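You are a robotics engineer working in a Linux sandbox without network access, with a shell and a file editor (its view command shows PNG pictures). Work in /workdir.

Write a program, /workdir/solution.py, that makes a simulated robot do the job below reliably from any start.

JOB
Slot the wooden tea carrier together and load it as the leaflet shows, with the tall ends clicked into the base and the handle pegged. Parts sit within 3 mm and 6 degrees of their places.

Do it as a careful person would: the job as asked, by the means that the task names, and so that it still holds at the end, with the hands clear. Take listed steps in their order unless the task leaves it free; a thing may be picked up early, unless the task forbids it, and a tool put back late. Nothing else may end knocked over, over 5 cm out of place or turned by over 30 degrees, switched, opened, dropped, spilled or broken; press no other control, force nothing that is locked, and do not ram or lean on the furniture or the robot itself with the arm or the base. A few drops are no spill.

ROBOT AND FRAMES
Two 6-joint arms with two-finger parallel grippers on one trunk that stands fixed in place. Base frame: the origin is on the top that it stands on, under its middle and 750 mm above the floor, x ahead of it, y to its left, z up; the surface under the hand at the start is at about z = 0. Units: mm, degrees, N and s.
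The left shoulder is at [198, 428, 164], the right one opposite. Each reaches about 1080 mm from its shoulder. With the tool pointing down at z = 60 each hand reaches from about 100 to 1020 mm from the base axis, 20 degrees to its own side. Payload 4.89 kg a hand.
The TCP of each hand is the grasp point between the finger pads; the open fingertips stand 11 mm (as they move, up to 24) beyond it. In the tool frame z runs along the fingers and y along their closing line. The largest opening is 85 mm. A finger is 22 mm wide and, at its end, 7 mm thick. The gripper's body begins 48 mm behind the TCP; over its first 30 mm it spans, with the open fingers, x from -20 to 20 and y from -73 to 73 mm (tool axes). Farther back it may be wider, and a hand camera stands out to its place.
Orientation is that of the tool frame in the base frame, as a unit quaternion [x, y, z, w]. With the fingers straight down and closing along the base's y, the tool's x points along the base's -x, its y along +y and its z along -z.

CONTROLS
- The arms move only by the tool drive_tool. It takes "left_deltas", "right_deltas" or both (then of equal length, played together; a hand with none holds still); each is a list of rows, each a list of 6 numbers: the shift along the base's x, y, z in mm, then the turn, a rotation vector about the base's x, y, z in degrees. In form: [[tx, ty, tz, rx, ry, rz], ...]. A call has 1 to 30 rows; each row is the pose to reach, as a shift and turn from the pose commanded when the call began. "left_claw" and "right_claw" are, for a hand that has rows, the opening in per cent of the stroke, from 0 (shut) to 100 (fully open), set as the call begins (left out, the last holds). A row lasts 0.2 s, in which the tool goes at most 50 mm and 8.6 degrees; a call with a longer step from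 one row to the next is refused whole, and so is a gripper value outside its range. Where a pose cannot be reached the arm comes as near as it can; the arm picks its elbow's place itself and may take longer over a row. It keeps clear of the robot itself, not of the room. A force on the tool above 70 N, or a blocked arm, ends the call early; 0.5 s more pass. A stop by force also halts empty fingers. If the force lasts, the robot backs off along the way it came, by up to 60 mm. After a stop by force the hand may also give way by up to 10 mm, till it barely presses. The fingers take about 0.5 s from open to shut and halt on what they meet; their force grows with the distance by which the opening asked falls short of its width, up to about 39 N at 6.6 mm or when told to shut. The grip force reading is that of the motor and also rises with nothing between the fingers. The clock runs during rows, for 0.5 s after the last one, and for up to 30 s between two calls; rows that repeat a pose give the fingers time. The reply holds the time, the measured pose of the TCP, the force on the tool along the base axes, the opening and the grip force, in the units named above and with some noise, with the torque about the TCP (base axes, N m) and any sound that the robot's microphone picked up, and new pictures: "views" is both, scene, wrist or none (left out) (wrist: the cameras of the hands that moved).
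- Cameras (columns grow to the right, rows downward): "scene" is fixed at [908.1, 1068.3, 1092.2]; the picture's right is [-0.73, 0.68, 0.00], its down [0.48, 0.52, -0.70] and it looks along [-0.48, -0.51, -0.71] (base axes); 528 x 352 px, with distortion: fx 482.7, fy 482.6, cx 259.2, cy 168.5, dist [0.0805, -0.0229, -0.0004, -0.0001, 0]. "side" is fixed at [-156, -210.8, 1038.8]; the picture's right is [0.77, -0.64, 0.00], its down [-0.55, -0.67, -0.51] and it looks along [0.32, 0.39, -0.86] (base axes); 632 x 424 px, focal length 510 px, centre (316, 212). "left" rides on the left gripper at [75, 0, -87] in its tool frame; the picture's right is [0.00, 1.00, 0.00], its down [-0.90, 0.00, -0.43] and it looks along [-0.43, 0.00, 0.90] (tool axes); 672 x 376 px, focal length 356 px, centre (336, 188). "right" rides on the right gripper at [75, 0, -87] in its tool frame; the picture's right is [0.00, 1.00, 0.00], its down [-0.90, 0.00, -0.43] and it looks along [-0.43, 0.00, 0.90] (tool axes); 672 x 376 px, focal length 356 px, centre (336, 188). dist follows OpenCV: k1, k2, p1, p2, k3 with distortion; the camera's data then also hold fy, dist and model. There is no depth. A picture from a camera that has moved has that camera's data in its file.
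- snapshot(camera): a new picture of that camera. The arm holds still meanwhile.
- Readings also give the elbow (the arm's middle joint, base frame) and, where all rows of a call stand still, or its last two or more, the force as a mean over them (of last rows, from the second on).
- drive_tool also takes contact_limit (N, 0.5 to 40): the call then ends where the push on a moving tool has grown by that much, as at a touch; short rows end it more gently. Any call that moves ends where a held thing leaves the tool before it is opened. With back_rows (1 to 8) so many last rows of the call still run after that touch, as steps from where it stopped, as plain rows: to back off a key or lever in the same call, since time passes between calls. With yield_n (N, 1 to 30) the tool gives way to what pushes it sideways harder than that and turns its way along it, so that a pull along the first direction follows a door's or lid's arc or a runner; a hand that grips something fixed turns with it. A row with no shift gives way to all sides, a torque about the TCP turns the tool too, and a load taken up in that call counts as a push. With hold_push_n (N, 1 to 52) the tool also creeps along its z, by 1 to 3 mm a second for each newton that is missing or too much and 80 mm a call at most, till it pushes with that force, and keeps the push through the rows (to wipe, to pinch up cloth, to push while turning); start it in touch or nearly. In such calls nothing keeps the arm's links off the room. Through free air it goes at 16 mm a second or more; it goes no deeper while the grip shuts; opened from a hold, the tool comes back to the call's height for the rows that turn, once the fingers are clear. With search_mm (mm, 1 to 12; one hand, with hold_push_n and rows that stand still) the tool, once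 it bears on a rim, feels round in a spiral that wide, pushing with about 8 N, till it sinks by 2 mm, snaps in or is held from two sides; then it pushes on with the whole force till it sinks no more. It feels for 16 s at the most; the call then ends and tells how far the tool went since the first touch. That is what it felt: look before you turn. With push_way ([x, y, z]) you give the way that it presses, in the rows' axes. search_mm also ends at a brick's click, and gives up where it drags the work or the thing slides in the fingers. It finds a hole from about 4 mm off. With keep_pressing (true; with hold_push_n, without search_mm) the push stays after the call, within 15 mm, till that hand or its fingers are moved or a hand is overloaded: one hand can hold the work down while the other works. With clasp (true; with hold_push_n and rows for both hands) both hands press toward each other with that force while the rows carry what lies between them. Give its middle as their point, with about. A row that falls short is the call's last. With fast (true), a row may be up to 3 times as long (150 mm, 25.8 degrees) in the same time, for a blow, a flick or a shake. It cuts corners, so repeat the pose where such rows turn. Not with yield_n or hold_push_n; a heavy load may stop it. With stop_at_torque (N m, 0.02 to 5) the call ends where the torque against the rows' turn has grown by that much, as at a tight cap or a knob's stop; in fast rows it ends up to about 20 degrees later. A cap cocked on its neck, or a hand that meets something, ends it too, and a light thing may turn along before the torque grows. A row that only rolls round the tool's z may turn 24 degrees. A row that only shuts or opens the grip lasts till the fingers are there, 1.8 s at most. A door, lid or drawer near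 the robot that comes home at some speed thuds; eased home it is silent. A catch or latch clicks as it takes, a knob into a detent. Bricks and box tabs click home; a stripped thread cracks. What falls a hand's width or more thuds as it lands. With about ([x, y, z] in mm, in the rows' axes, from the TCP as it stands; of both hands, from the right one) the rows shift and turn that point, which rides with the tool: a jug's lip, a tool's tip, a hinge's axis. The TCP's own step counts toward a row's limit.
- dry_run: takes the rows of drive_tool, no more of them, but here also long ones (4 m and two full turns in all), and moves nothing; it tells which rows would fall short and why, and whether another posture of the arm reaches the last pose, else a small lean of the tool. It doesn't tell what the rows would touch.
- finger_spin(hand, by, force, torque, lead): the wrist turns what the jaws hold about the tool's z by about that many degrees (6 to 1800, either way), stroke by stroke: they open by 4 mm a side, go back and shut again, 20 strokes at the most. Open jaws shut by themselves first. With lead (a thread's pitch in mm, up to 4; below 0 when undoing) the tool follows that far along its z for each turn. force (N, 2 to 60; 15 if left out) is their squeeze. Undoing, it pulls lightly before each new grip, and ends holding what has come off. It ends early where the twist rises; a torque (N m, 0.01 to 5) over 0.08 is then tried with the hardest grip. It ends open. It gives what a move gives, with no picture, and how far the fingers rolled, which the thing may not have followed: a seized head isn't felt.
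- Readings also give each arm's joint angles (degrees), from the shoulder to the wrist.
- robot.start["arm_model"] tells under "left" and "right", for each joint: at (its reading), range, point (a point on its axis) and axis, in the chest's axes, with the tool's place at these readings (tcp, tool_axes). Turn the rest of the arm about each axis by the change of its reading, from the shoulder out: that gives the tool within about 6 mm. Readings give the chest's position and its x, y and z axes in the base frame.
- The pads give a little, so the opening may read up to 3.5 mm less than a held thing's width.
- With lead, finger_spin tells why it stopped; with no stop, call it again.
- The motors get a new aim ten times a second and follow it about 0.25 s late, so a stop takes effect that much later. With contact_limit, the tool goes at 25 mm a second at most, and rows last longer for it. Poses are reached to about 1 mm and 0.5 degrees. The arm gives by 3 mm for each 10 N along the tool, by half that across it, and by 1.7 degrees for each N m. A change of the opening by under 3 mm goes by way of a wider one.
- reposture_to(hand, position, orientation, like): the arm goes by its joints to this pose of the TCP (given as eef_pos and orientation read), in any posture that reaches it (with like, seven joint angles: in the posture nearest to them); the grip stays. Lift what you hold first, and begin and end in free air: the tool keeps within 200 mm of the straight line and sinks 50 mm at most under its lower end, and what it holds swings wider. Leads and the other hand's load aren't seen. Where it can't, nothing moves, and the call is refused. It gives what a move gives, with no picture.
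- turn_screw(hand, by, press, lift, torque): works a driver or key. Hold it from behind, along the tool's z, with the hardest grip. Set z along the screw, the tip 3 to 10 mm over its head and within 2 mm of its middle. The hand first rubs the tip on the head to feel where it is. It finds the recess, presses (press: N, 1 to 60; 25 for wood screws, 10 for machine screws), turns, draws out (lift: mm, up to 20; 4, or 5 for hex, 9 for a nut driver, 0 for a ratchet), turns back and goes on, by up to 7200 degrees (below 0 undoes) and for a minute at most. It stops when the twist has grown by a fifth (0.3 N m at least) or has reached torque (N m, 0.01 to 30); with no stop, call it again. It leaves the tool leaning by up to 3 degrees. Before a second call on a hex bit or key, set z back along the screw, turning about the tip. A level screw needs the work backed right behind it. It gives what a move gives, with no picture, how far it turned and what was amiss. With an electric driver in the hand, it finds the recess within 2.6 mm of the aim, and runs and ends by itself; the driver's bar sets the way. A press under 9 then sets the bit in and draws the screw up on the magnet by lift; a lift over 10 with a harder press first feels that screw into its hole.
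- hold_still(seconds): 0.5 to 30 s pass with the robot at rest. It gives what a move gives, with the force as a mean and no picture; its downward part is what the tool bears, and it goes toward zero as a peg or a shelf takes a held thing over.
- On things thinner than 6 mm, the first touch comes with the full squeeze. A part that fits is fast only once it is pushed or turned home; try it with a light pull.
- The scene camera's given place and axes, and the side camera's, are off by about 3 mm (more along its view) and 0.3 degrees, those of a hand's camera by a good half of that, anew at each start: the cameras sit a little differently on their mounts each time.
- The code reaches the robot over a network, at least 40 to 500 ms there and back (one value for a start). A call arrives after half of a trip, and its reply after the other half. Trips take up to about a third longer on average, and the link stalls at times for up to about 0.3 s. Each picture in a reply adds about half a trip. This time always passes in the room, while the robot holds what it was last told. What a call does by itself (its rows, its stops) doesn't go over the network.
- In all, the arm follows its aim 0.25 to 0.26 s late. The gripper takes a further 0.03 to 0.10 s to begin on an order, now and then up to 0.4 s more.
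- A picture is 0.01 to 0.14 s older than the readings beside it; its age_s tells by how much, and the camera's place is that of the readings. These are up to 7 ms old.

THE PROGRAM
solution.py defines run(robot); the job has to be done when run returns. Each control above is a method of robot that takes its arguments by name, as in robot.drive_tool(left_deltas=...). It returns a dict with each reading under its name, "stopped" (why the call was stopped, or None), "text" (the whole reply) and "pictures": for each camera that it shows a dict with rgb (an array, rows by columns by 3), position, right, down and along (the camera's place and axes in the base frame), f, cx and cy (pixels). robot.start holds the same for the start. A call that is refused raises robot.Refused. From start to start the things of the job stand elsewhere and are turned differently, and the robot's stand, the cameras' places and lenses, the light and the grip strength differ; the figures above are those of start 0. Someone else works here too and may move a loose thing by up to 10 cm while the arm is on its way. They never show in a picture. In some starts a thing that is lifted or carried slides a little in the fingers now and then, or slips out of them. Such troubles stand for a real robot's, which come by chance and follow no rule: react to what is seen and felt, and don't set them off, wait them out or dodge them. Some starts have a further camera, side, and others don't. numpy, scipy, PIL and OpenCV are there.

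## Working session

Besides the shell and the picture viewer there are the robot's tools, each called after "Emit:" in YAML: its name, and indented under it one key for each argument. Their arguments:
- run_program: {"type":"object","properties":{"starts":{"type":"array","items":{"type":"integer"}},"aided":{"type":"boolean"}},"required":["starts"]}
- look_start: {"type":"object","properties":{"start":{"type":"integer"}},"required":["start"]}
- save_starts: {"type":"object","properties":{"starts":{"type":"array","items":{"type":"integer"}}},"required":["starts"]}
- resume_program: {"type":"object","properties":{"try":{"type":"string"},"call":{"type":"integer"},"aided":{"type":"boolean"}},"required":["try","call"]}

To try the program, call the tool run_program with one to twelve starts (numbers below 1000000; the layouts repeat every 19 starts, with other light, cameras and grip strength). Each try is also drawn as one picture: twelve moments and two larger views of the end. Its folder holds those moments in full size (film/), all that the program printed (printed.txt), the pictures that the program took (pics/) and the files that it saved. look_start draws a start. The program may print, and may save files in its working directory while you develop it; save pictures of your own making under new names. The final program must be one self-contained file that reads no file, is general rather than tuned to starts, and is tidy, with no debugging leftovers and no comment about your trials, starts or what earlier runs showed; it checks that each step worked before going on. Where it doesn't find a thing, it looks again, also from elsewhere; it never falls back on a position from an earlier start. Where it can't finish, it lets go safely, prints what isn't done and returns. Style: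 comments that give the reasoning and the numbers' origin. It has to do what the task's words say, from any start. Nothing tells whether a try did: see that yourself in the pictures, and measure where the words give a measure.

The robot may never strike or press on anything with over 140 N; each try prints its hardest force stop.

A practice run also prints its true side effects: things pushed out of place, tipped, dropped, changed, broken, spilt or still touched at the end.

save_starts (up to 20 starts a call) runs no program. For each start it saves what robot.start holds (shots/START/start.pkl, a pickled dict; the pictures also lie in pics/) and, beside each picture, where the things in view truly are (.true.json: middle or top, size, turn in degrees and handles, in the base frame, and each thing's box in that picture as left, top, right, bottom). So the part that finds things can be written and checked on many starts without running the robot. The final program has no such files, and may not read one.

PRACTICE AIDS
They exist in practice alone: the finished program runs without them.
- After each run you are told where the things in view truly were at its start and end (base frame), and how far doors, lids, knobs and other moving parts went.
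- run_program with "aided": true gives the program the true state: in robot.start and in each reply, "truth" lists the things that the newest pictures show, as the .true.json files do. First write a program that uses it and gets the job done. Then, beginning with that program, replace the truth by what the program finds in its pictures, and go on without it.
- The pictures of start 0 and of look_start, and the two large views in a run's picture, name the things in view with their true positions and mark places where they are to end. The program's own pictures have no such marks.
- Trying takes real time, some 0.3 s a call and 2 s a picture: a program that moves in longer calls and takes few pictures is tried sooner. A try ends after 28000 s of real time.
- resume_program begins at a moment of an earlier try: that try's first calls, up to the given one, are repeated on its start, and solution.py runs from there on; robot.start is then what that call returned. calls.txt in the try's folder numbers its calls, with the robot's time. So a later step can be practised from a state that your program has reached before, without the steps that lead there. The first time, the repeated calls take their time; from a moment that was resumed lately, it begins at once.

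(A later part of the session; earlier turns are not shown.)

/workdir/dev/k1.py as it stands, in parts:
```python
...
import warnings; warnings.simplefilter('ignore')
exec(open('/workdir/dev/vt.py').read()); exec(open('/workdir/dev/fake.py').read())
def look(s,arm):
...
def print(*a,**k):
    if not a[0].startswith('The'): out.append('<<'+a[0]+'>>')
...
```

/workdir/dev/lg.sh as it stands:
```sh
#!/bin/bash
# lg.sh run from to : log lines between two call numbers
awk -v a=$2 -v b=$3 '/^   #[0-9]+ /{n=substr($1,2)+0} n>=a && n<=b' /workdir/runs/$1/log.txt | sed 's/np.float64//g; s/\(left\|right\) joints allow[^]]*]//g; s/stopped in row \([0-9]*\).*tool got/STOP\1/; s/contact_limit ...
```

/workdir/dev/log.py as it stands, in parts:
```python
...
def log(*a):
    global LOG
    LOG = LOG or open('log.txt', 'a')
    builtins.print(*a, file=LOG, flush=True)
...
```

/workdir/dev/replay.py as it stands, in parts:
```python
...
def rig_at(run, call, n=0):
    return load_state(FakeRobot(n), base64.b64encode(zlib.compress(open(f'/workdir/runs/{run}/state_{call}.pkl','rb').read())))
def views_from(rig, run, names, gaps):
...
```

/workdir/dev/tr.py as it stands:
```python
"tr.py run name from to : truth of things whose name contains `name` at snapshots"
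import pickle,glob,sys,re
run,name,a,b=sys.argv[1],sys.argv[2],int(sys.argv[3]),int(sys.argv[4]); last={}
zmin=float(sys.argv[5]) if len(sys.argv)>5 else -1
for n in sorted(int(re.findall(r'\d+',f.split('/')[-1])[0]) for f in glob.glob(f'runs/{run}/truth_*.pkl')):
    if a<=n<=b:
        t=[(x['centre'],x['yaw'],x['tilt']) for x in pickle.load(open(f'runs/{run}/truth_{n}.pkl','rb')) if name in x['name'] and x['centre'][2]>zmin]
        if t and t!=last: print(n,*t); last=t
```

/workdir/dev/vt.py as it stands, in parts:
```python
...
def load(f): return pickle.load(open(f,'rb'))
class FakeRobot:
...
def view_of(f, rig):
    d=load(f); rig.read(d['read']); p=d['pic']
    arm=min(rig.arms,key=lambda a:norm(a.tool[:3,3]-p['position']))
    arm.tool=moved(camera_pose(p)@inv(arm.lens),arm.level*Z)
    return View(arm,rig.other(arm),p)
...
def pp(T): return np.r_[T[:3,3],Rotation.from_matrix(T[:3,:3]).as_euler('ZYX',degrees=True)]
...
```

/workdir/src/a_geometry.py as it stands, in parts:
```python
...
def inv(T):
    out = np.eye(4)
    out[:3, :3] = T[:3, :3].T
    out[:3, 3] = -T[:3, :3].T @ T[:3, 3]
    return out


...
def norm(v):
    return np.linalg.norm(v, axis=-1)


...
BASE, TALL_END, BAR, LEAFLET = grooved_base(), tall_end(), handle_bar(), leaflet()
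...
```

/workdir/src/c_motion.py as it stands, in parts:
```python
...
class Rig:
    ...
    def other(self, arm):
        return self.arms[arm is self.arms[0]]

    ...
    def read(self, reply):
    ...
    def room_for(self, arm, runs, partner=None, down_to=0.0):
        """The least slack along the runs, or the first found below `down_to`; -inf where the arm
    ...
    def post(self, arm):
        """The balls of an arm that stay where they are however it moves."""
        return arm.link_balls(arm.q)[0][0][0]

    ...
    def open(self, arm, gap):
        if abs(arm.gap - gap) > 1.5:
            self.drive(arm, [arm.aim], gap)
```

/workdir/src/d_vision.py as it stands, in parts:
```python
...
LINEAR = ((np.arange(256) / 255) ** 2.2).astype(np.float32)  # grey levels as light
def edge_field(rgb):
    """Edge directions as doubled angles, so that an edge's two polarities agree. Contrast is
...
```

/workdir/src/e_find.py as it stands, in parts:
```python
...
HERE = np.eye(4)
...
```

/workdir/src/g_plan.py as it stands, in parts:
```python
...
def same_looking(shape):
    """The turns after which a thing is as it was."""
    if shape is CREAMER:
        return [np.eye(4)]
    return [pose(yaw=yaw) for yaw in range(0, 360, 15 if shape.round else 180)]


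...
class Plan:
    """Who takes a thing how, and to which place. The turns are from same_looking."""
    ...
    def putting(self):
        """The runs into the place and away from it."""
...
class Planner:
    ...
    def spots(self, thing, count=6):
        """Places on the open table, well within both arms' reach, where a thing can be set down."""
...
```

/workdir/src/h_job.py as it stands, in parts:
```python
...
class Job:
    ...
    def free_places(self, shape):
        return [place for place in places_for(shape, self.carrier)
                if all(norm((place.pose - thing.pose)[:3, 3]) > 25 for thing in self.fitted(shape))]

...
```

```bash
cd /workdir && cat > dev/off.py <<'E'
"offline access to logged states and dumps: job=state(run,call); obj=undump(run,name)"
import warnings; warnings.simplefilter('ignore')
import os; os.environ['OMP_NUM_THREADS']='1'
exec(open('/workdir/dev/vt.py').read())
import io, re
def _un(run, name):
    n=int(run.split('start')[1]); rb=FakeRobot(n%19)
    g={k:v for k,v in globals().items() if isinstance(v,(type,Shape,Thing))}; g['ROBOT']=rb
    class U(pickle.Unpickler):
        def persistent_load(s,k): return g[k]
    return U(open(f'/workdir/runs/{run}/{name}.pkl','rb')).load()
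def state(run, call): return _un(run,f'state_{call}')[0]
_pics={}
def revive(run, v):
    if run not in _pics: _pics[run]={f[:-5]+'.png':np.array((lambda p:p.get('camera',p))(json.load(open(f)))['position']) for f in glob.glob(f'/workdir/runs/{run}/pics/*.json') if '.true' not in f}
    c=[f for f,p in _pics[run].items() if norm(p-v.position)<0.3]
    f=min(c,key=lambda f:abs(int(f.split('/')[-1].split('_')[0])-v.call))
    v.rgb=cv2.imread(f)[:,:,::-1].copy(); v.light=LINEAR[v.rgb]; v.field=edge_field(v.rgb); v.file=f
def undump(run, name):
    o=_un(run,name)
    for v in o[2]: revive(run,v)
    return o
def truth_at(run, call): return load(f'/workdir/runs/{run}/truth_{call}.pkl')
E
cat > dev/t1.py <<'E'
exec(open('/workdir/dev/off.py').read())
for run,c in (('027_start21',268),('027_start19',436)):
    j=state(run,c); rig=j.rig; arm=j.holder; th=arm.held
    print(run,arm.name,arm.q.round(),pp(arm.grip),pp(inv(j.plan.grip.tool)), 'other',rig.other(arm).q.round())
    for places in (j.free_places(BAR), j.planner.spots(th)[::4]):
        for pl in places:
            for t in same_looking(BAR):
                p=Plan(arm,th,j.plan.grip,HERE,pl,t); r=p.putting()
                print(round(rig.room_for(arm,r,rig.post(rig.other(arm)),-99),1),end=' ')
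        print()
E
python3 dev/t1.py; dev/lg.sh 027_start19 270 436 250 | grep -v "^ #" | cut -c1-230 | head -40
```

```text
027_start21 left [  45.  -12.   95.   87.  107. -105.] [131.12  -0.    60.26  -0.   -14.98 180.  ] [130.78  -0.    59.8   -0.   -15.   180.  ] other [ 48. -21.  56.  36.  90.  -0.]
-inf -inf -54.5 6.6 

027_start19 left [ 55.  21.  95. 131.  78. 145.] [-131.8     0.71  -22.58  179.81   18.26  179.76] [-137.      0.     21.88  180.      0.    180.  ] other [  30.   23.   73.   84.   54. -109.]
-0.9 -10.1 -10.1 -0.9 
-inf -inf -inf -inf -inf -inf -inf -inf -inf -inf -inf -inf -inf -inf -inf -inf 
 measured m271 handle bar 2 slip [-1.1 0.1 -0.6 0. 0.3 0. ] host [ 0.5 -3.1 -0.3 0. ] sup [66 56] goal [-280. 4.4 -2.1 -0.1 0.2 -0.1] TRUE [-280.1 2.2 111. ] tilt 0 yaw 0 mine-true [ 0.1 2.1 -0.2] tilt 0.2
 measured m278 handle bar 2 slip [-0.2 0.1 0.3 0. -0. -0.1] host [-0.6 -1.4 0.6 0. ] sup [65 61] goal [-252. 0.8 -0.1 0.2 0. 0.2] TRUE [-253. -2.2 114. ] tilt 0 yaw 0 mine-true [ 1.1 2.9 -1. ] tilt 0.2
 measured m285 handle bar 2 slip [-0.1 0. 0.1 0. 0. -0.2] host [ 0.6 0.9 -0.2 -0. ] sup [70 63] goal [-150.7 -0.3 1.4 0.1 -0. 0. ] TRUE [-151. -1.6 114. ] tilt 0 yaw 1 mine-true [0.3 1.2 0.4] tilt 0.0
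 measured m287 handle bar 1 slip [ 0.2 0. 0.8 -0. -2.9 -0. ] host [-0.3 1.2 -0. 0.7] sup [66] goal [-51.3 -2.1 7.5 -0.5 -2.8 0. ] TRUE [-53. -1.3 114. ] tilt 0 yaw 0 mine-true [ 1.3 -0.9 6.5] tilt 2.8
 measured m292 handle bar 1 slip [ 1. 0. -0.6 -0. -1.1 0.1] host [ 0.2 -0.1 0.2 -0.1] sup [66] goal [-44.6 -0.2 3.7 -0. -1. 0.2] TRUE [-45. -1.3 112. ] tilt 1 yaw 0 mine-true [0.3 1. 4.7] tilt 1.0
 measured m294 handle bar 1 slip [ 0. 0. -0. -0. -0.2 0. ] host [-0.2 0.1 -0.2 0.2] sup [66] goal [-44.7 -0.3 4.3 -0.2 -1.2 0.1] TRUE [-46. -0.2 112. ] tilt 1 yaw 0 mine-true [ 1.1 -0.2 5.3] tilt 1.2
 measured m299 handle bar 1 slip [ 0.9 0. 0. -0. -2.4 0.1] host [ 0.3 -0.4 0.1 -0.2] sup [64] goal [-37.5 -0.6 5.5 0.1 -2.2 0.2] TRUE [-38. -1.2 113. ] tilt 0 yaw 0 mine-true [0.3 0.6 5.4] tilt 2.2
 measured m301 handle bar 1 slip [-0.1 0. 0.3 -0. -0.3 0. ] host [0.1 0.3 0.1 0. ] sup [64] goal [-39.1 -0.9 6.1 -0. -2.8 0.1] TRUE [-40. -1.2 114. ] tilt 0 yaw 0 mine-true [0.6 0.3 5.1] tilt 2.8
 measured m303 handle bar 1 slip [-0. 0. -0. -0. 0.1 0. ] host [-0.4 -0.1 -0.1 -0. ] sup [64] goal [-40.7 -0.8 6. 0. -2.8 0. ] TRUE [-42. -1.3 114. ] tilt 0 yaw 0 mine-true [1. 0.4 5. ] tilt 2.8
 measured m305 handle bar 1 slip [-0. 0. -0. -0. 0.3 0. ] host [ 0.4 0. 0.1 -0. ] sup [63] goal [-41.3 -1.1 5.1 -0.1 -2.4 0.1] TRUE [-42. -1.3 114. ] tilt 0 yaw 0 mine-true [0.4 0.2 4.1] tilt 2.3
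 slide False [-41.3 -1.1 5.1 -0.1 -2.4 0.1]
 measured m310 handle bar 2 slip [ 0.4 0. -0.8 0.1 0.5 -0. ] host [-0.2 -2.1 -0.4 -0.1] sup [64 56] goal [-281.5 0.8 -0.5 0.1 0.6 -0.1] TRUE [-282. -1.5 113. ] tilt 0 yaw 0 mine-true [ 0.6 2.2 -0.4] tilt 0.6
 measured m317 handle bar 2 slip [-0.2 0. 0.3 0. 0.1 -0.1] host [-0.2 -0.9 0.4 -0. ] sup [63 55] goal [-252.2 0.6 0.8 0.3 0.1 -0.1] TRUE [-253. -2.2 115. ] tilt 0 yaw 0 mine-true [ 0.9 2.8 -1. ] tilt 0.1
 measured m324 handle bar 2 slip [ 0.1 -0. -0.1 0.1 -0.2 -0.2] host [ 0.3 -0.3 0. -0.1] sup [58 61] goal [-150.5 -0.1 0.7 0.2 0. -0.1] TRUE [-151. -1.5 114. ] tilt 0 yaw 0 mine-true [ 0.6 1.4 -0.2] tilt 0.1
 measured m329 handle bar 1 slip [-0. -0. -0.2 0. 0.8 -0. ] host [-0.2 1.7 -0.3 0.8] sup [36] goal [-52.8 -2.7 -0.1 -1.2 0.8 -0.3] TRUE [-53. -0.8 114. ] tilt 0 yaw 0 mine-true [ 0.3 -1.9 -1.1] tilt 0.8
 measured m334 handle bar 1 slip [ 0. 0. -0.1 0. 0.5 -0. ] host [ 0.8 -0.3 0.3 -0. ] sup [57] goal [-39.3 -1. 0.3 0. 0.2 -0.1] TRUE [-40. -0.9 115. ] tilt 1 yaw 0 mine-true [ 0.7 -0.1 -1.7] tilt 0.2
 measured m336 handle bar 1 slip [-0.1 -0. 0.1 -0. -0. 0. ] host [ 0.3 -0. -0.2 -0.1] sup [44] goal [-51.4 -1. 0.9 0.2 0.2 -0.1] TRUE [-52. -0.9 116. ] tilt 1 yaw 0 mine-true [ 0.6 -0.1 -2.1] tilt 0.2
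 measured m341 handle bar 1 slip [-0.1 -0. 0.1 -0. 0.1 0. ] host [-0.4 0.1 0.2 0. ] sup [60] goal [-35. -0.9 -0.6 -0. 0.5 0.2] TRUE [-36. -0.9 114. ] tilt 0 yaw 0 mine-true [ 1. -0. -1.6] tilt 0.5
 measured m343 handle bar 1 slip [ 0.1 -0. -0.2 -0. -0.5 0. ] host [ 0.1 0.2 -0.3 0.2] sup [44] goal [-51.6 -0.4 1.7 -0.2 0. 0.2] TRUE [-52. 0.3 114. ] tilt 0 yaw 0 mine-true [ 0.4 -0.7 0.7] tilt 0.2
 measured m348 handle bar 1 slip [ 0.2 -0. -0.4 -0. 0.4 0. ] host [ 0.3 -0.4 0. -0.1] sup [49] goal [-48.5 -0.8 0.4 0.1 0.3 0.1] TRUE [-48. -0.9 114. ] tilt 0 yaw 0 mine-true [-0.4 0.1 -0.6] tilt 0.3
 measured m353 handle bar 1 slip [-0.3 0. 0.5 -0. 0.2 0.1] host [-0.5 0.5 0.2 0.1] sup [60] goal [-36.1 -0.9 -0.5 -0.2 0.2 -0.1] TRUE [-37. -0.8 114. ] tilt 1 yaw 0 mine-true [ 1. -0.1 -1.5] tilt 0.3
 measured m355 handle bar 1 slip [ 0.1 0. -0.1 -0. -0.1 0. ] host [ 0.3 -0.3 -0. -0.2] sup [60] goal [-37.3 -0.8 -0. 0.1 0.1 -0. ] TRUE [-38. -0.9 114. ] tilt 0 yaw 0 mine-true [ 0.7 0.1 -1. ] tilt 0.1
 measured m357 handle bar 1 slip [ 0.1 -0. -0.2 -0. -0.5 0. ] host [ 0.1 0. -0.3 0.1] sup [44] goal [-51.1 -1.1 1.3 0. -0.4 -0. ] TRUE [-51. -0.9 114. ] tilt 1 yaw 0 mine-true [-0.2 -0.3 0.3] tilt 0.4
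 slide False [-51.1 -1.1 1.3 0. -0.4 -0. ]
 measured m362 handle bar 2 slip [-0.3 0. 0.5 0. 0.1 -0. ] host [-0.2 -3. 0.3 -0.1] sup [66 55] goal [-281.2 -0. -0.9 -0.4 -0.2 -0.1] TRUE [-282. -2.8 113. ] tilt 0 yaw 0 mine-true [ 0.8 2.7 -0.7] tilt 0.2
 measured m369 handle bar 2 slip [-0.1 0. 0.1 0. 0.1 -0.1] host [-0. 0. 0.1 0. ] sup [66 54] goal [-253. 0.7 0.6 0.3 -0. -0. ] TRUE [-254. -2.6 114. ] tilt 0 yaw 0 mine-true [ 1. 3.2 -0.3] tilt 0.0
 measured m376 handle bar 2 slip [ 0.1 0. -0.2 0.1 -0.1 -0.2] host [-0.3 -0.7 -0.1 0. ] sup [65 56] goal [-242.6 -0.1 1.2 -0.3 -0.1 -0.1] TRUE [-244. -3.4 115. ] tilt 0 yaw 0 mine-true [ 1.5 3.2 -0.7] tilt 0.1
 measured m381 handle bar 2 slip [ 0.2 -0. -0.4 0. -0. -0.1] host [ 0.1 1.2 -0. 0. ] sup [63 58] goal [-150.2 -1.5 1.7 -0.1 -0. 0.3] TRUE [-151. -3.6 115. ] tilt 1 yaw 0 mine-true [ 0.8 2. -0.3] tilt 0.3
 measured m386 handle bar 1 slip [ 0.1 -0. -0.2 0. 0.2 -0. ] host [ 0. -0. -0.3 -1.7] sup [55] goal [-91.5 -3.7 1. 1.8 0.5 0.1] TRUE [-91.9 -5.4 115. ] tilt 0 yaw 0 mine-true [ 0.4 1.7 -1. ] tilt 0.5
 measured m393 handle bar 2 slip [-0.5 0. 1.4 0. -1.3 -0. ] host [0.5 1.8 1. 2.1] sup [55 75] goal [-59.3 -1.3 1.6 -2.2 -1.4 -0.1] TRUE [-60. -1.4 116. ] tilt 1 yaw -2 mine-true [ 0.7 0.1 -1.3] tilt 1.3
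 measured m398 handle bar 1 slip [ 0.4 0. -0.2 -0. -1.3 0. ] host [ 0.1 0.4 -1. -0.3] sup [57] goal [-51.7 -2.5 6.3 0.1 -1.3 0.2] TRUE [-52. -2.7 116. ] tilt 0 yaw 0 mine-true [0.2 0.2 3.3] tilt 1.3
 measured m403 handle bar 1 slip [ 0.1 -0. 0.3 -0. -1.4 0.1] host [0. 0.1 0. 0. ] sup [55] goal [-52.1 -0.8 4.8 -0.1 -1.3 -0. ] TRUE [-53. -0.7 112. ] tilt 1 yaw 0 mine-true [ 0.8 -0.1 5.8] tilt 1.3
 measured m408 handle bar 1 slip [ 1.2 0. -0.6 -0. -1.9 0. ] host [ 1.4 -1.4 -0. 0.8] sup [54] goal [-54. 1.3 5.1 -0.7 -1.7 0.2] TRUE [-53. -0. 113.] tilt 0 yaw 0 mine-true [-1.2 1.3 5.1] tilt 1.7
 measured m413 handle bar 1 slip [ 0.4 -0. 0.2 0. -1.1 -0. ] host [ 0. 0. 0. -1.9] sup [54] goal [-50.8 -3.4 2.6 1.5 -1. 0.1] TRUE [-49. -2.7 113. ] tilt 0 yaw 0 mine-true [-2. -0.7 2.6] tilt 1.0
 measured m418 handle bar 1 slip [ 0.3 0. -0. -0. -1.4 0.1] host [-1.5 1.2 0. 1.1] sup [61] goal [-38.6 -0.3 4.6 -0.8 -1.6 0.2] TRUE [-39. -1.8 113. ] tilt 1 yaw -1 mine-true [0.2 1.5 4.6] tilt 1.6
 measured m420 handle bar 1 slip [ 0.2 0. -0.1 -0. -0.5 0. ] host [ 0.4 0. -0. 0.2] sup [49] goal [-47. 0.3 5.8 -0.8 -2.2 0.3] TRUE [-47. -1.6 113. ] tilt 0 yaw -1 mine-true [-0.3 1.9 5.8] tilt 2.2
 measured m425 handle bar 1 slip [ 0.9 -0. -0.4 0. -1.3 -0. ] host [ 0. -0. -0. -1.9] sup [43] goal [-48.3 -2.4 4.3 1.7 -1.3 0.1] TRUE [-48. -2.1 113. ] tilt 0 yaw -1 mine-true [-0.5 -0.3 4.3] tilt 1.3
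 measured m432 handle bar 2 slip [ 0.4 0. -0.2 -0. 0.3 0.1] host [-3.9 1.2 0.4 1.5] sup [40 72] goal [-40.4 -0.8 -0.4 -1.8 0.4 -0.1] TRUE [-42. -2.9 113. ] tilt 0 yaw -2 mine-true [ 1.7 2.1 -0.4] tilt 0.4
 measured m434 handle bar 1 slip [ 0.4 -0. 0.1 -0. -3.5 0. ] host [ 0. -0. -0.4 -1.8] sup [53] goal [-46.8 -2.1 8.7 0.2 -3.3 -0. ] TRUE [-49.9 -3.5 114. ] tilt 0 yaw -2 mine-true [2.8 1.3 7.7] tilt 3.3
 slide False [-46.8 -2.1 8.7 0.2 -3.3 -0. ]
```

```bash
cd /workdir && cat > dev/ms.sh <<'E'
#!/bin/bash
# ms.sh run pattern : compact measured/error lines
grep -h "measured\|error c" /workdir/runs/$1/log.txt | grep "$2" | sed 's/  */ /g; s/\[ /[/g; s/ \]/]/g; s/measured //; s/handle bar/bar/; s/ host \[[^]]*\]//; s/ yaw -\?[0-9]*//; s/mine-true/err/' | cut -c1-${3:-200}
E
chmod +x dev/ms.sh; dev/ms.sh 027_start26 "bar\|peg"; echo; dev/ms.sh 027_start28 "bar\|peg" | tail -22
```

```text
 m269 bar 2 slip [-0.5 0.2 0.9 0. 0. -0.1] sup [70 58] goal [-282.9 1.7 -4.3 0.3 -0. -0.2] TRUE [-283.1 1. 109.] tilt 0 err [0.2 0.7 -0.2] tilt 0.1
 m276 bar 2 slip [-0.2 0.2 0.2 0. 0.1 -0.1] sup [72 57] goal [-249.7 1.9 -0.3 0.1 0.2 -0.] TRUE [-252.1 0.2 115.] tilt 0 err [2.5 1.6 -2.1] tilt 0.2
 m283 bar 2 slip [0.1 0.1 -0.2 -0. -0.1 -0.1] sup [66 59] goal [-150.9 -0.9 0.3 0.4 0.1 0.1] TRUE [-151. -1.1 114.] tilt 1 err [0.2 0.2 -0.6] tilt 0.2
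 m287 bar 1 slip [-0.1 0.1 0.9 -0. -1.9 -0.2] sup [70] goal [-49. -2. 5.5 -0.6 -1.9 -0.1] TRUE [-51. -0.8 114.] tilt 1 err [1.8 -1. 4.5] tilt 1.9
 m292 bar 1 slip [0.4 0.1 -0.7 -0. 0.5 0.1] sup [63] goal [-38.2 -0.2 -1.7 -0. 1.1 0.4] TRUE [-39. -0.6 112.] tilt 1 err [0.9 0.5 -0.7] tilt 1.1
 m294 bar 1 slip [0.1 0.1 -0.3 -0. 0.4 0.1] sup [65] goal [-51.7 -0.2 -2.2 -0.1 1.4 0.3] TRUE [-52. -0.8 112.] tilt 1 err [0.5 0.7 -1.2] tilt 1.4
 m298 bar 1 slip [0.5 0. 0.2 -0. -2.4 0.] sup [69] goal [-22.6 -0.4 6.2 -0. -2.5 -0.2] TRUE [-24. -0.4 114.] tilt 0 err [1.1 0.1 5.2] tilt 2.5
 m303 bar 1 slip [1.1 0. -0. -0. -2.5 0.] sup [59] goal [-1.6 0.4 6.2 -0. -2.4 -0.3] TRUE [-3. -0.1 115.] tilt 0 err [1. 0.4 4.2] tilt 2.4
 m308 bar 1 slip [-0.1 0. -0.1 -0. 2. 0.] sup [55] goal [-0.7 -0.1 -4. -0.3 2.1 0.3] TRUE [0. -1. 114.] tilt 0 err [-0.5 0.9 -5.1] tilt 2.1
 error c312 bar 1 0.27 [-0.8 -0.3 -0. -0.2] sup 0.7 TRUE [-1. -1. 113.] tilt 0 err [0.1 0.9 -0.] tilt 0.1
 m332 peg 2 slip [0.2 0.2 0.3 -0. 1.3 -0.] sup [29 10] goal [-0.4 0.2 46.1 0.2 1.3 0.5] TRUE [-130. 0.9 168.] tilt 0 err [-0.6 -0.3 -0.7] tilt 1.3
 m374 peg 2 slip [-0.2 0.1 0.2 -0. -0.1 -0.] sup [31 37] goal [1. 0.8 45.5 -0.7 -0.5 0.1] TRUE [-129. -0.2 167.] tilt 2 err [-0.3 0.5 -0.5] tilt 0.5
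 error c389 bar 2 0.21 [0.6 -0.2 -0.2 0.2] sup 0.67 TRUE [1. 0. 113.] tilt 0 err [-0.2 -0. -0.2] tilt 0.1
 m407 peg 2 slip [-0.1 0.2 0.6 -0. 1.4 0.] sup [34 41] goal [-0. 0.4 45.7 0.2 1.2 0.1] TRUE [132. 0.4 167.] tilt 0 err [-0.9 1.1 -0.5] tilt 1.2
 error c422 bar 2 0.42 [1.2 0.4 -0.2 0.2] sup 0.77 TRUE [1. 0. 113.] tilt 0 err [0.2 0.5 -0.2] tilt 0.0

 m287 bar 2 slip [1.7 0. 0.2 -0. -5.8 0.1] sup [84 61] goal [0.2 -5.4 9. 0.4 5.5 -0.2] TRUE [108.4 -577.7 9.] tilt 5 err [-0.7 -0.1 -2.] tilt 5.5
 m321 bar 1 slip [1.1 0. 0.2 -0. -4.1 0.1] sup [85] goal [-0.5 0.4 9.7 -0.4 4.2 -0.1] TRUE [-111.2 572.3 10.] tilt 3 err [-0.2 0. -2.3] tilt 4.2
 m357 bar 3 slip [0.1 -0. -0.4 -0. 0.3 0.2] sup [78 84 86] goal [-283.3 2.2 1.9 -0.1 0.2 -0.1] TRUE [283.7 -0.4 115.] tilt 1 err [-0.4 -1.8 -0.] tilt 0.2
 m371 bar 3 slip [-0.1 -0. -0. -0. 0. 0.] sup [78 84 86] goal [-282.6 3.2 2.1 -0.1 0. -0.1] TRUE [282.8 -1.3 115.] tilt 1 err [-0.3 -1.9 0.3] tilt 0.2
 m380 bar 3 slip [-0. 0. -0. -0. 0.2 -0.1] sup [75 82 81] goal [-252.8 -0.3 1.1 0.3 0.1 0.3] TRUE [253.2 3.3 114.] tilt 0 err [-0.4 -3. 0.1] tilt 0.3
 m389 bar 3 slip [-0.1 -0. 0.2 0. -0.1 -0.3] sup [68 81 71] goal [-148.4 -0.5 1.2 0.1 0.4 0.2] TRUE [148.6 2.6 114.] tilt 0 err [-0.2 -2.1 0.2] tilt 0.4
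 m398 bar 3 slip [0.1 -0. -0.1 -0. -0. -0.1] sup [67 68 74] goal [-60.4 0.1 0.9 0.5 -0.3 0.] TRUE [60.4 -0.5 114.] tilt 0 err [0. 0.3 -0.] tilt 0.3
 m407 bar 3 slip [-0. -0. 0. -0.1 0. 0.] sup [68 68 71] goal [-50.6 -0.3 0.9 -0.1 0.2 0.3] TRUE [51.2 0.5 114.] tilt 0 err [-0.7 -0.2 -0.1] tilt 0.3
 m414 bar 3 slip [0.1 -0. -0.1 -0.1 0.2 0.1] sup [62 68 78] goal [-23.7 -0.1 1.4 -0.1 0.3 0.] TRUE [24.1 0.6 114.] tilt 0 err [-0.4 -0.5 0.4] tilt 0.3
 m423 bar 3 slip [-0.1 -0. -0. -0.1 0.1 0.1] sup [49 72 78] goal [0.1 -0.3 0.9 -0.1 0.1 0.2] TRUE [1. 0.1 114.] tilt 0 err [-1.1 0.1 -0.1] tilt 0.2
 error c428 bar 2 0.21 [-0.1 -0.3 0.5 -0.1] sup 0.77 TRUE [1. 0.1 113.] tilt 0 err [-0.9 0.2 0.5] tilt 0.1
 m448 peg 2 slip [-0.9 -0. -0.2 0. 0.2 -0.] sup [25 44] goal [1.1 -0. 46.7 -0.1 0.2 -0.1] TRUE [-130.8 -0.6 168.] tilt 0 err [-0.3 1.2 0.6] tilt 0.2
 m487 peg 2 slip [-0.9 -0. 0.8 0. 1.1 -0.] sup [28 47] goal [0. 0.6 46. -0.3 1. -0.1] TRUE [-129.6 -1.3 168.] tilt 0 err [-1.1 1.2 -0.3] tilt 1.0
 error c502 bar 2 0.33 [0.6 -0.1 0.8 -0.2] sup 0.78 TRUE [0. 0. 113.] tilt 0 err [-0.6 -0. 0.8] tilt 0.1
 m521 peg 2 slip [-0.3 0. 0. 0. 0.6 0.] sup [19 55] goal [0.1 0.3 47.2 0.2 0.8 -0.1] TRUE [129.8 -0.1 169.] tilt 1 err [-0.4 -0.5 -0.2] tilt 0.7
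 error c536 bar 2 0.5 [-0.6 1.4 -0.1 0.1] sup 0.68 TRUE [0. 0. 113.] tilt 0 err [0.5 -1.3 -0.1] tilt 0.1
```

```bash
cd /workdir && dev/ms.sh 027_start26 "cup\|pot\|cream\|lid"; echo; dev/ms.sh 027_start28 "cup\|pot\|cream\|lid"
```

```text
 m442 cup 2 slip [0.5 0.4 -0.3 0.9 0.1 0.] sup [59 56] goal [-3.1 1.5 133.3 -0.2 0.1 0.8] TRUE [75.7 -40.7 177.] tilt 1 err [0.2 0.4 -0.8] tilt 0.8
 error c457 cup 2 0.3 [-0.3 -0.8 -0.1 -0.] sup 0.68 TRUE [76.7 -37.6 43.] tilt 0 err [0.2 0.5 -0.2] tilt 0.1
 m475 cup 2 slip [0.9 1.2 -0. -0.1 -0.2 -0.] sup [58 53] goal [3.4 2.5 133.4 0.1 -0.1 0.2] TRUE [-74.2 -41.6 177.] tilt 1 err [-0. 0.3 -0.5] tilt 0.0
 error c488 cup 2 0.2 [-0.1 0.6 -0. -0.] sup 0.75 TRUE [-75.3 -36.4 43.] tilt 0 err [-0. -0.6 0.1] tilt 0.1
 m508 cup 2 slip [0.8 1.4 -0.3 -0.6 -0.2 -0.] sup [55 58] goal [-3.5 2.6 134.5 -0.1 -0.2 0.7] TRUE [-73.8 40.6 177.] tilt 1 err [0.3 0.2 0.5] tilt 0.7
 error c518 cup 2 0.21 [0.1 0.4 0.5 -0.] sup 0.69 TRUE [-75.7 36.6 43.] tilt 0 err [0.1 0.4 0.4] tilt 0.1
 m552 cup 2 slip [1.7 0.4 -0.7 1. -0.2 -0.] sup [58 62] goal [4.2 0.8 133.8 0.1 0.3 0.6] TRUE [76.2 41.5 176.] tilt 1 err [-0.2 0.3 0.5] tilt 0.9
 error c567 cup 2 0.23 [-0.1 0.7 0.2 0.] sup 0.7 TRUE [75.3 36.5 43.] tilt 0 err [0.2 0.5 -0.2] tilt 0.3
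 m584 sugar pot 2 slip [1.1 -0.9 -0.5 -1.4 -0. -0.] sup [56 63] goal [-3.7 3.6 132.2 -0.4 -0.2 -0.8] TRUE [-1.2 -42. 170.] tilt 1 err [-0.2 -0. 0.3] tilt 0.7
 error c598 sugar pot 2 1.08 [-0.5 -3.2 0.4 0.] sup 0.69 TRUE [3.7 -35.9 38.] tilt 0 err [-0.6 0.2 0.4] tilt 0.2
 error c614 sugar pot 1 0.12 [-0.1 -0.3 0.1 0.] sup 0.69 TRUE [0.7 -38. 38.] tilt 0 err [-0.3 1.1 0.1] tilt 0.1
 m631 creamer 2 slip [0.7 0.8 -1.6 0.3 -0. 0.] sup [34 46] goal [2.7 -0.9 134.8 -0.1 -0.1 0.4] TRUE [1.2 40. 179.] tilt 1 err [0.2 0.1 1.7] tilt 0.5
 error c646 creamer 2 0.18 [0.1 0.5 0. 0.2] sup 0.58 TRUE [0.3 37. 46.] tilt 0 err [-0.7 0.2 -0.1] tilt 0.2
 m665 lid 2 slip [2.9 -1.4 -2.2 -1.5 -2. -0.] sup [39 55] goal [-3.6 0.5 84. -0.1 -1.8 1.6] TRUE [0.8 -42. 157.] tilt 0 err [-0.2 0.4 1.1] tilt 2.5
 m678 lid 2 slip [-1.3 -0.1 -1.8 0.2 2.1 -0.] sup [38 34] goal [0.8 0. 3. 0. 2.4 -0.1] TRUE [0.7 -37. 74.] tilt 1 err [-0.2 1.1 3.] tilt 2.2
 error c683 lid 2 None [0. 0. 0. -0.] sup 0.17 TRUE [1.7 -38. 74.] tilt 0 err [-1.6 0.8 -0.1] tilt 0.2
 error c686 lid 3 None [0. 0. 0. -0.] sup 0.19 TRUE [1.7 -38. 74.] tilt 0 err [-1.6 0.9 -0.] tilt 0.1
 error c688 lid 4 None [0. 0. 0. 0.] sup 0.24 TRUE [1.7 -38. 74.] tilt 0 err [-1.6 0.9 -0.] tilt 0.1

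 m554 cup 2 slip [-2. 1.2 -1. 0.9 1.1 -0.] sup [57 68] goal [2.7 0.1 129.8 0.1 -1. 1.3] TRUE [77.1 38.9 173.] tilt 1 err [-0.1 -0.1 -0.1] tilt 1.6
 m567 cup 2 slip [0.1 0.3 9.1 0.8 -0.5 0.] sup [55 65] goal [4. 2.7 125.4 0.1 0.4 0.7] TRUE [74.8 41.7 168.] tilt 1 err [-0.1 -0.1 0.5] tilt 0.7
 error c582 cup 2 0.23 [0.4 0.5 0.1 -0.] sup 0.81 TRUE [75.2 37.7 43.] tilt 0 err [0.4 -0.1 0.1] tilt 0.1
 m603 cup 2 slip [2. 1.7 -0.3 -0.9 -0.4 0.] sup [38 61] goal [-5.1 2.9 133.6 0.1 -0.5 1.2] TRUE [-75.2 41.8 177.] tilt 1 err [0.3 1.2 -0.3] tilt 1.2
 error c616 cup 2 0.62 [1. -1.5 0.5 -0.] sup 0.72 TRUE [-76.4 34.7 43.] tilt 0 err [-0.8 1.1 0.3] tilt 0.1
 error c632 cup 1 0.65 [-1.3 1.5 0.3 -0.] sup 0.75 TRUE [-74.7 37.8 43.] tilt 0 err [-0.2 0.9 0.1] tilt 0.2
 error c635 cup 2 0.64 [-1.2 1.4 0.2 -0.] sup 0.73 TRUE [-74.7 37.8 43.] tilt 0 err [-0.2 0.9 0.2] tilt 0.2
 error c651 cup 1 0.69 [0.1 2.1 0.3 -0.] sup 0.76 TRUE [-73.6 37. 43.] tilt 0 err [-0.4 0.7 0.1] tilt 0.2
 error c654 cup 2 0.68 [0.1 2. 0.3 -0.] sup 0.72 TRUE [-73.6 36.9 43.] tilt 0 err [-0.4 0.7 0.2] tilt 0.2
 error c673 cup 1 0.82 [1.6 1.9 0.3 -0.] sup 0.74 TRUE [-73.4 35. 43.] tilt 0 err [-0.4 1.1 0.1] tilt 0.2
 error c676 cup 2 0.81 [1.5 1.9 0.3 -0.] sup 0.71 TRUE [-73.4 34.9 43.] tilt 0 err [-0.4 1.2 0.2] tilt 0.1
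 m696 cup 2 slip [-1.9 1. -0.4 0.4 5.1 -0.] sup [77 56] goal [2.1 2. 134.1 -0.2 -5. 0.3] TRUE [75.8 -38.8 177.] tilt 5 err [-0.5 0.1 -0.2] tilt 5.1
 error c711 cup 2 0.12 [-0.3 -0. 0.1 0.] sup 0.82 TRUE [76.6 -36.6 43.] tilt 0 err [-0.3 -0.6 -0.1] tilt 0.1
 m731 cup 2 slip [1.4 2.2 -0.3 0.1 0.2 0.] sup [71 70] goal [2.6 4. 135.7 0.4 0. -0.2] TRUE [-73.8 -41.6 178.] tilt 0 err [-0.1 0.1 0.6] tilt 0.2
 error c743 cup 2 0.32 [0.7 -0.6 -0.1 -0.] sup 0.74 TRUE [-76.2 -37.8 43.] tilt 0 err [-0.7 0.4 -0.2] tilt 0.1
 m763 sugar pot 2 slip [-0.3 -0.5 -1.4 -0.3 1.5 0.] sup [50 67] goal [0.7 2.3 134.9 -0.4 1.4 0.5] TRUE [2.5 -40. 173.] tilt 3 err [-1.2 0.6 -0.2] tilt 1.5
 error c776 sugar pot 2 0.13 [0.1 -0.3 0.2 -0.] sup 0.78 TRUE [0.2 -37.2 38.] tilt 0 err [-0.5 0.2 0.1] tilt 0.1
 m797 creamer 2 slip [0.6 1.3 -1.9 0.4 0.4 0.] sup [36 52] goal [3.9 -1.6 136.1 0.2 -0.6 0.3] TRUE [2.6 39.5 180.] tilt 0 err [-0.6 1.2 2.] tilt 0.6
 error c812 creamer 2 0.34 [-0.9 0.5 -0.1 -1.2] sup 0.57 TRUE [-0.1 36.2 46.] tilt 0 err [-0.4 -0.1 -0.2] tilt 0.1
 m831 lid 2 slip [3.2 2.4 -1.7 2.5 -1.6 0.1] sup [44 59] goal [1. 0.4 84.7 0.1 -1.5 -2.4] TRUE [1.3 -38.1 158.] tilt 0 err [-0.3 0.2 0.8] tilt 2.8
 m843 lid 2 slip [1. -0.5 0. -0.6 -1.3 -0.] sup [32 56] goal [0.6 -1.5 2.2 -0. -1.3 0.5] TRUE [-0.5 -39.3 75.] tilt 3 err [-1.5 1.4 1.4] tilt 1.5
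 error c848 lid 2 None [0. 0. 0. 0.] sup 0.31 TRUE [-0.6 -39.3 74.] tilt 0 err [0.6 2.1 -0.1] tilt 0.2
 error c851 lid 3 None [0. 0. 0. 0.] sup 0.34 TRUE [-0.6 -39.3 74.] tilt 0 err [0.6 2.2 -0.1] tilt 0.1
 error c854 lid 4 None [0. 0. 0. 0.] sup 0.33 TRUE [-0.6 -39.3 74.] tilt 0 err [0.6 2.2 -0.1] tilt 0.1
```

```bash
cd /workdir && dev/lg.sh 027_start28 616 632 150; python3 dev/tr.py 027_start28 "cup" 612 676 40 | cut -c1-120; cat dev/crop.py | head -20; ls runs/027_start28/c85*.jpg runs/027_start28/m83*.jpg runs/027_start28/m797*.jpg
```

```text
 #616 snap left
 error c616 cup 2 0.62 [ 1. -1.5 0.5 -0. ] sup 0.72 TRUE [-76.4 34.7 43. ] tilt 0 yaw 54 mine-true [-0.8 1.1 0.3] tilt 0.1
>> The cup is in its place.
== step at #616 real 1202s cpu 133s
>> mend cup 0.62
GRASP cup [364.8 37.7 18.2 98.6 -0.1 0. ] right grip [ -0. 24.6 79. 180. 0. 180. ] to base [-76. 37. 18. -75. 0. 0.] drop 0
 #617 t1090 r 1 {'right_claw': 25.88235294117647} [341.6 33.4 187.1] F [ 0. -1.3 -0.2] gap 22.0 
 #618 t1096 l 23 [195.6 240. 644.7] F [1. 0.2 0.7] gap 0.0 
 #619 t1097 r 4 [340.4 33.1 241. ] F [-0.3 -0.5 0.1] gap 22.0 
 #620 snap right
 confirm base True [-0. -0.1 -0. ] 0.73
 #621 t1099 r 6 [340. 36.2 115.1] F [ 0.1 -0.2 -0.4] gap 22.0 
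 #622 snap right
 confirm base True [ 0.4 -0.3 -0. ] 0.73
 #623 t1101 r 2 [339.3 33.9 117.3] F [-0.7 0. -0.3] gap 22.0 
 #624 t1102 r 2 [340.9 33.7 116.2] F [-0.5 -0.9 0.1] gap 22.0 
 #625 t1103 r 2 [340.6 33.8 117.1] F [-0.5 0.5 -0.8] gap 22.0 
 #626 t1104 r 6 {'cl': 5} [340.8 32.8 97.6] F [-0.1 -0.7 0.1] gap 22.0 
 #627 t1106 r 1 {'right_claw': 0.0} [340.9 32.7 97.6] F [ 0.2 -0.6 1. ] gap 5.9 
 grasped at [364.6 38.1 18.2 98.5 -0.1 0. ] hold off [-1.6 0. 2.1 0. -0.4 0. ]
 #628 t1106 r 1 {'cl': 12} [339.3 31.3 97.3] F [0.6 0.4 0.1] gap 5.9 
 #629 t1107 r 1 {'right_claw': 15.294117647058824} [339.3 31.3 97.3] F [ 1.1 -0.2 0.5] gap 12.7 
 #630 t1109 r 6 [340.2 30.9 127.4] F [ 0.3 0.2 -0.4] gap 12.7 
 #631 t1110 r 4 [338.6 31.9 188.9] F [ 0.1 -0.5 -0.2] gap 12.7 
 #632 snap right
 error c632 cup 1 0.65 [-1.3 1.5 0.3 -0. ] sup 0.75 TRUE [-74.7 37.8 43. ] tilt 0 yaw 50 mine-true [-0.2 0.9 0.1] tilt 0.2
615 ([214.0, 52.0, 52.0], 100.0, 0) ([365.0, 38.0, 52.0], 48.0, 0)
632 ([214.0, 52.0, 52.0], 100.0, 0) ([363.0, 35.0, 52.0], 44.0, 0)
651 ([214.0, 52.0, 52.0], 100.0, 0) ([362.0, 36.0, 52.0], 44.0, 0)
673 ([214.0, 52.0, 52.0], 100.0, 0) ([362.0, 38.0, 52.0], 46.0, 0)
import sys,cv2,numpy as np
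# crop.py gain scale cols  file:x0,y0,x1,y1 ...   (coordinates in the picture turned by 180)
g,s,c=float(sys.argv[1]),float(sys.argv[2]),int(sys.argv[3]); ims=[]
for a in sys.argv[4:]:
    f,b=a.split(':'); im=cv2.imread(f)[::-1,::-1]; x0,y0,x1,y1=map(int,b.split(',')); im=im[y0:y1,x0:x1]
    im=(255*(im/255.)**(1/g)).astype(np.uint8); im=cv2.resize(im,None,fx=s,fy=s,interpolation=cv2.INTER_CUBIC); cv2.putText(im,f.split('/')[-1],(4,16),0,.5,(0,255,255)); ims.append(im)
H,W=max(i.shape[0] for i in ims),max(i.shape[1] for i in ims)
ims=[np.pad(i,((0,H-i.shape[0]+2),(0,W-i.shape[1]+2),(0,0))) for i in ims]
while len(ims)%c: ims.append(0*ims[0])
cv2.imwrite('/workdir/v/sv.png',np.vstack([np.hstack(ims[k:k+c]) for k in range(0,len(ims),c)]))
runs/027_start28/c851_0.jpg
runs/027_start28/c851_1.jpg
runs/027_start28/c851_2.jpg
runs/027_start28/c854_0.jpg
runs/027_start28/c854_1.jpg
runs/027_start28/c854_2.jpg
runs/027_start28/c854_3.jpg
runs/027_start28/m797_0.jpg
runs/027_start28/m797_1.jpg
runs/027_start28/m831_0.jpg
runs/027_start28/m831_1.jpg
```

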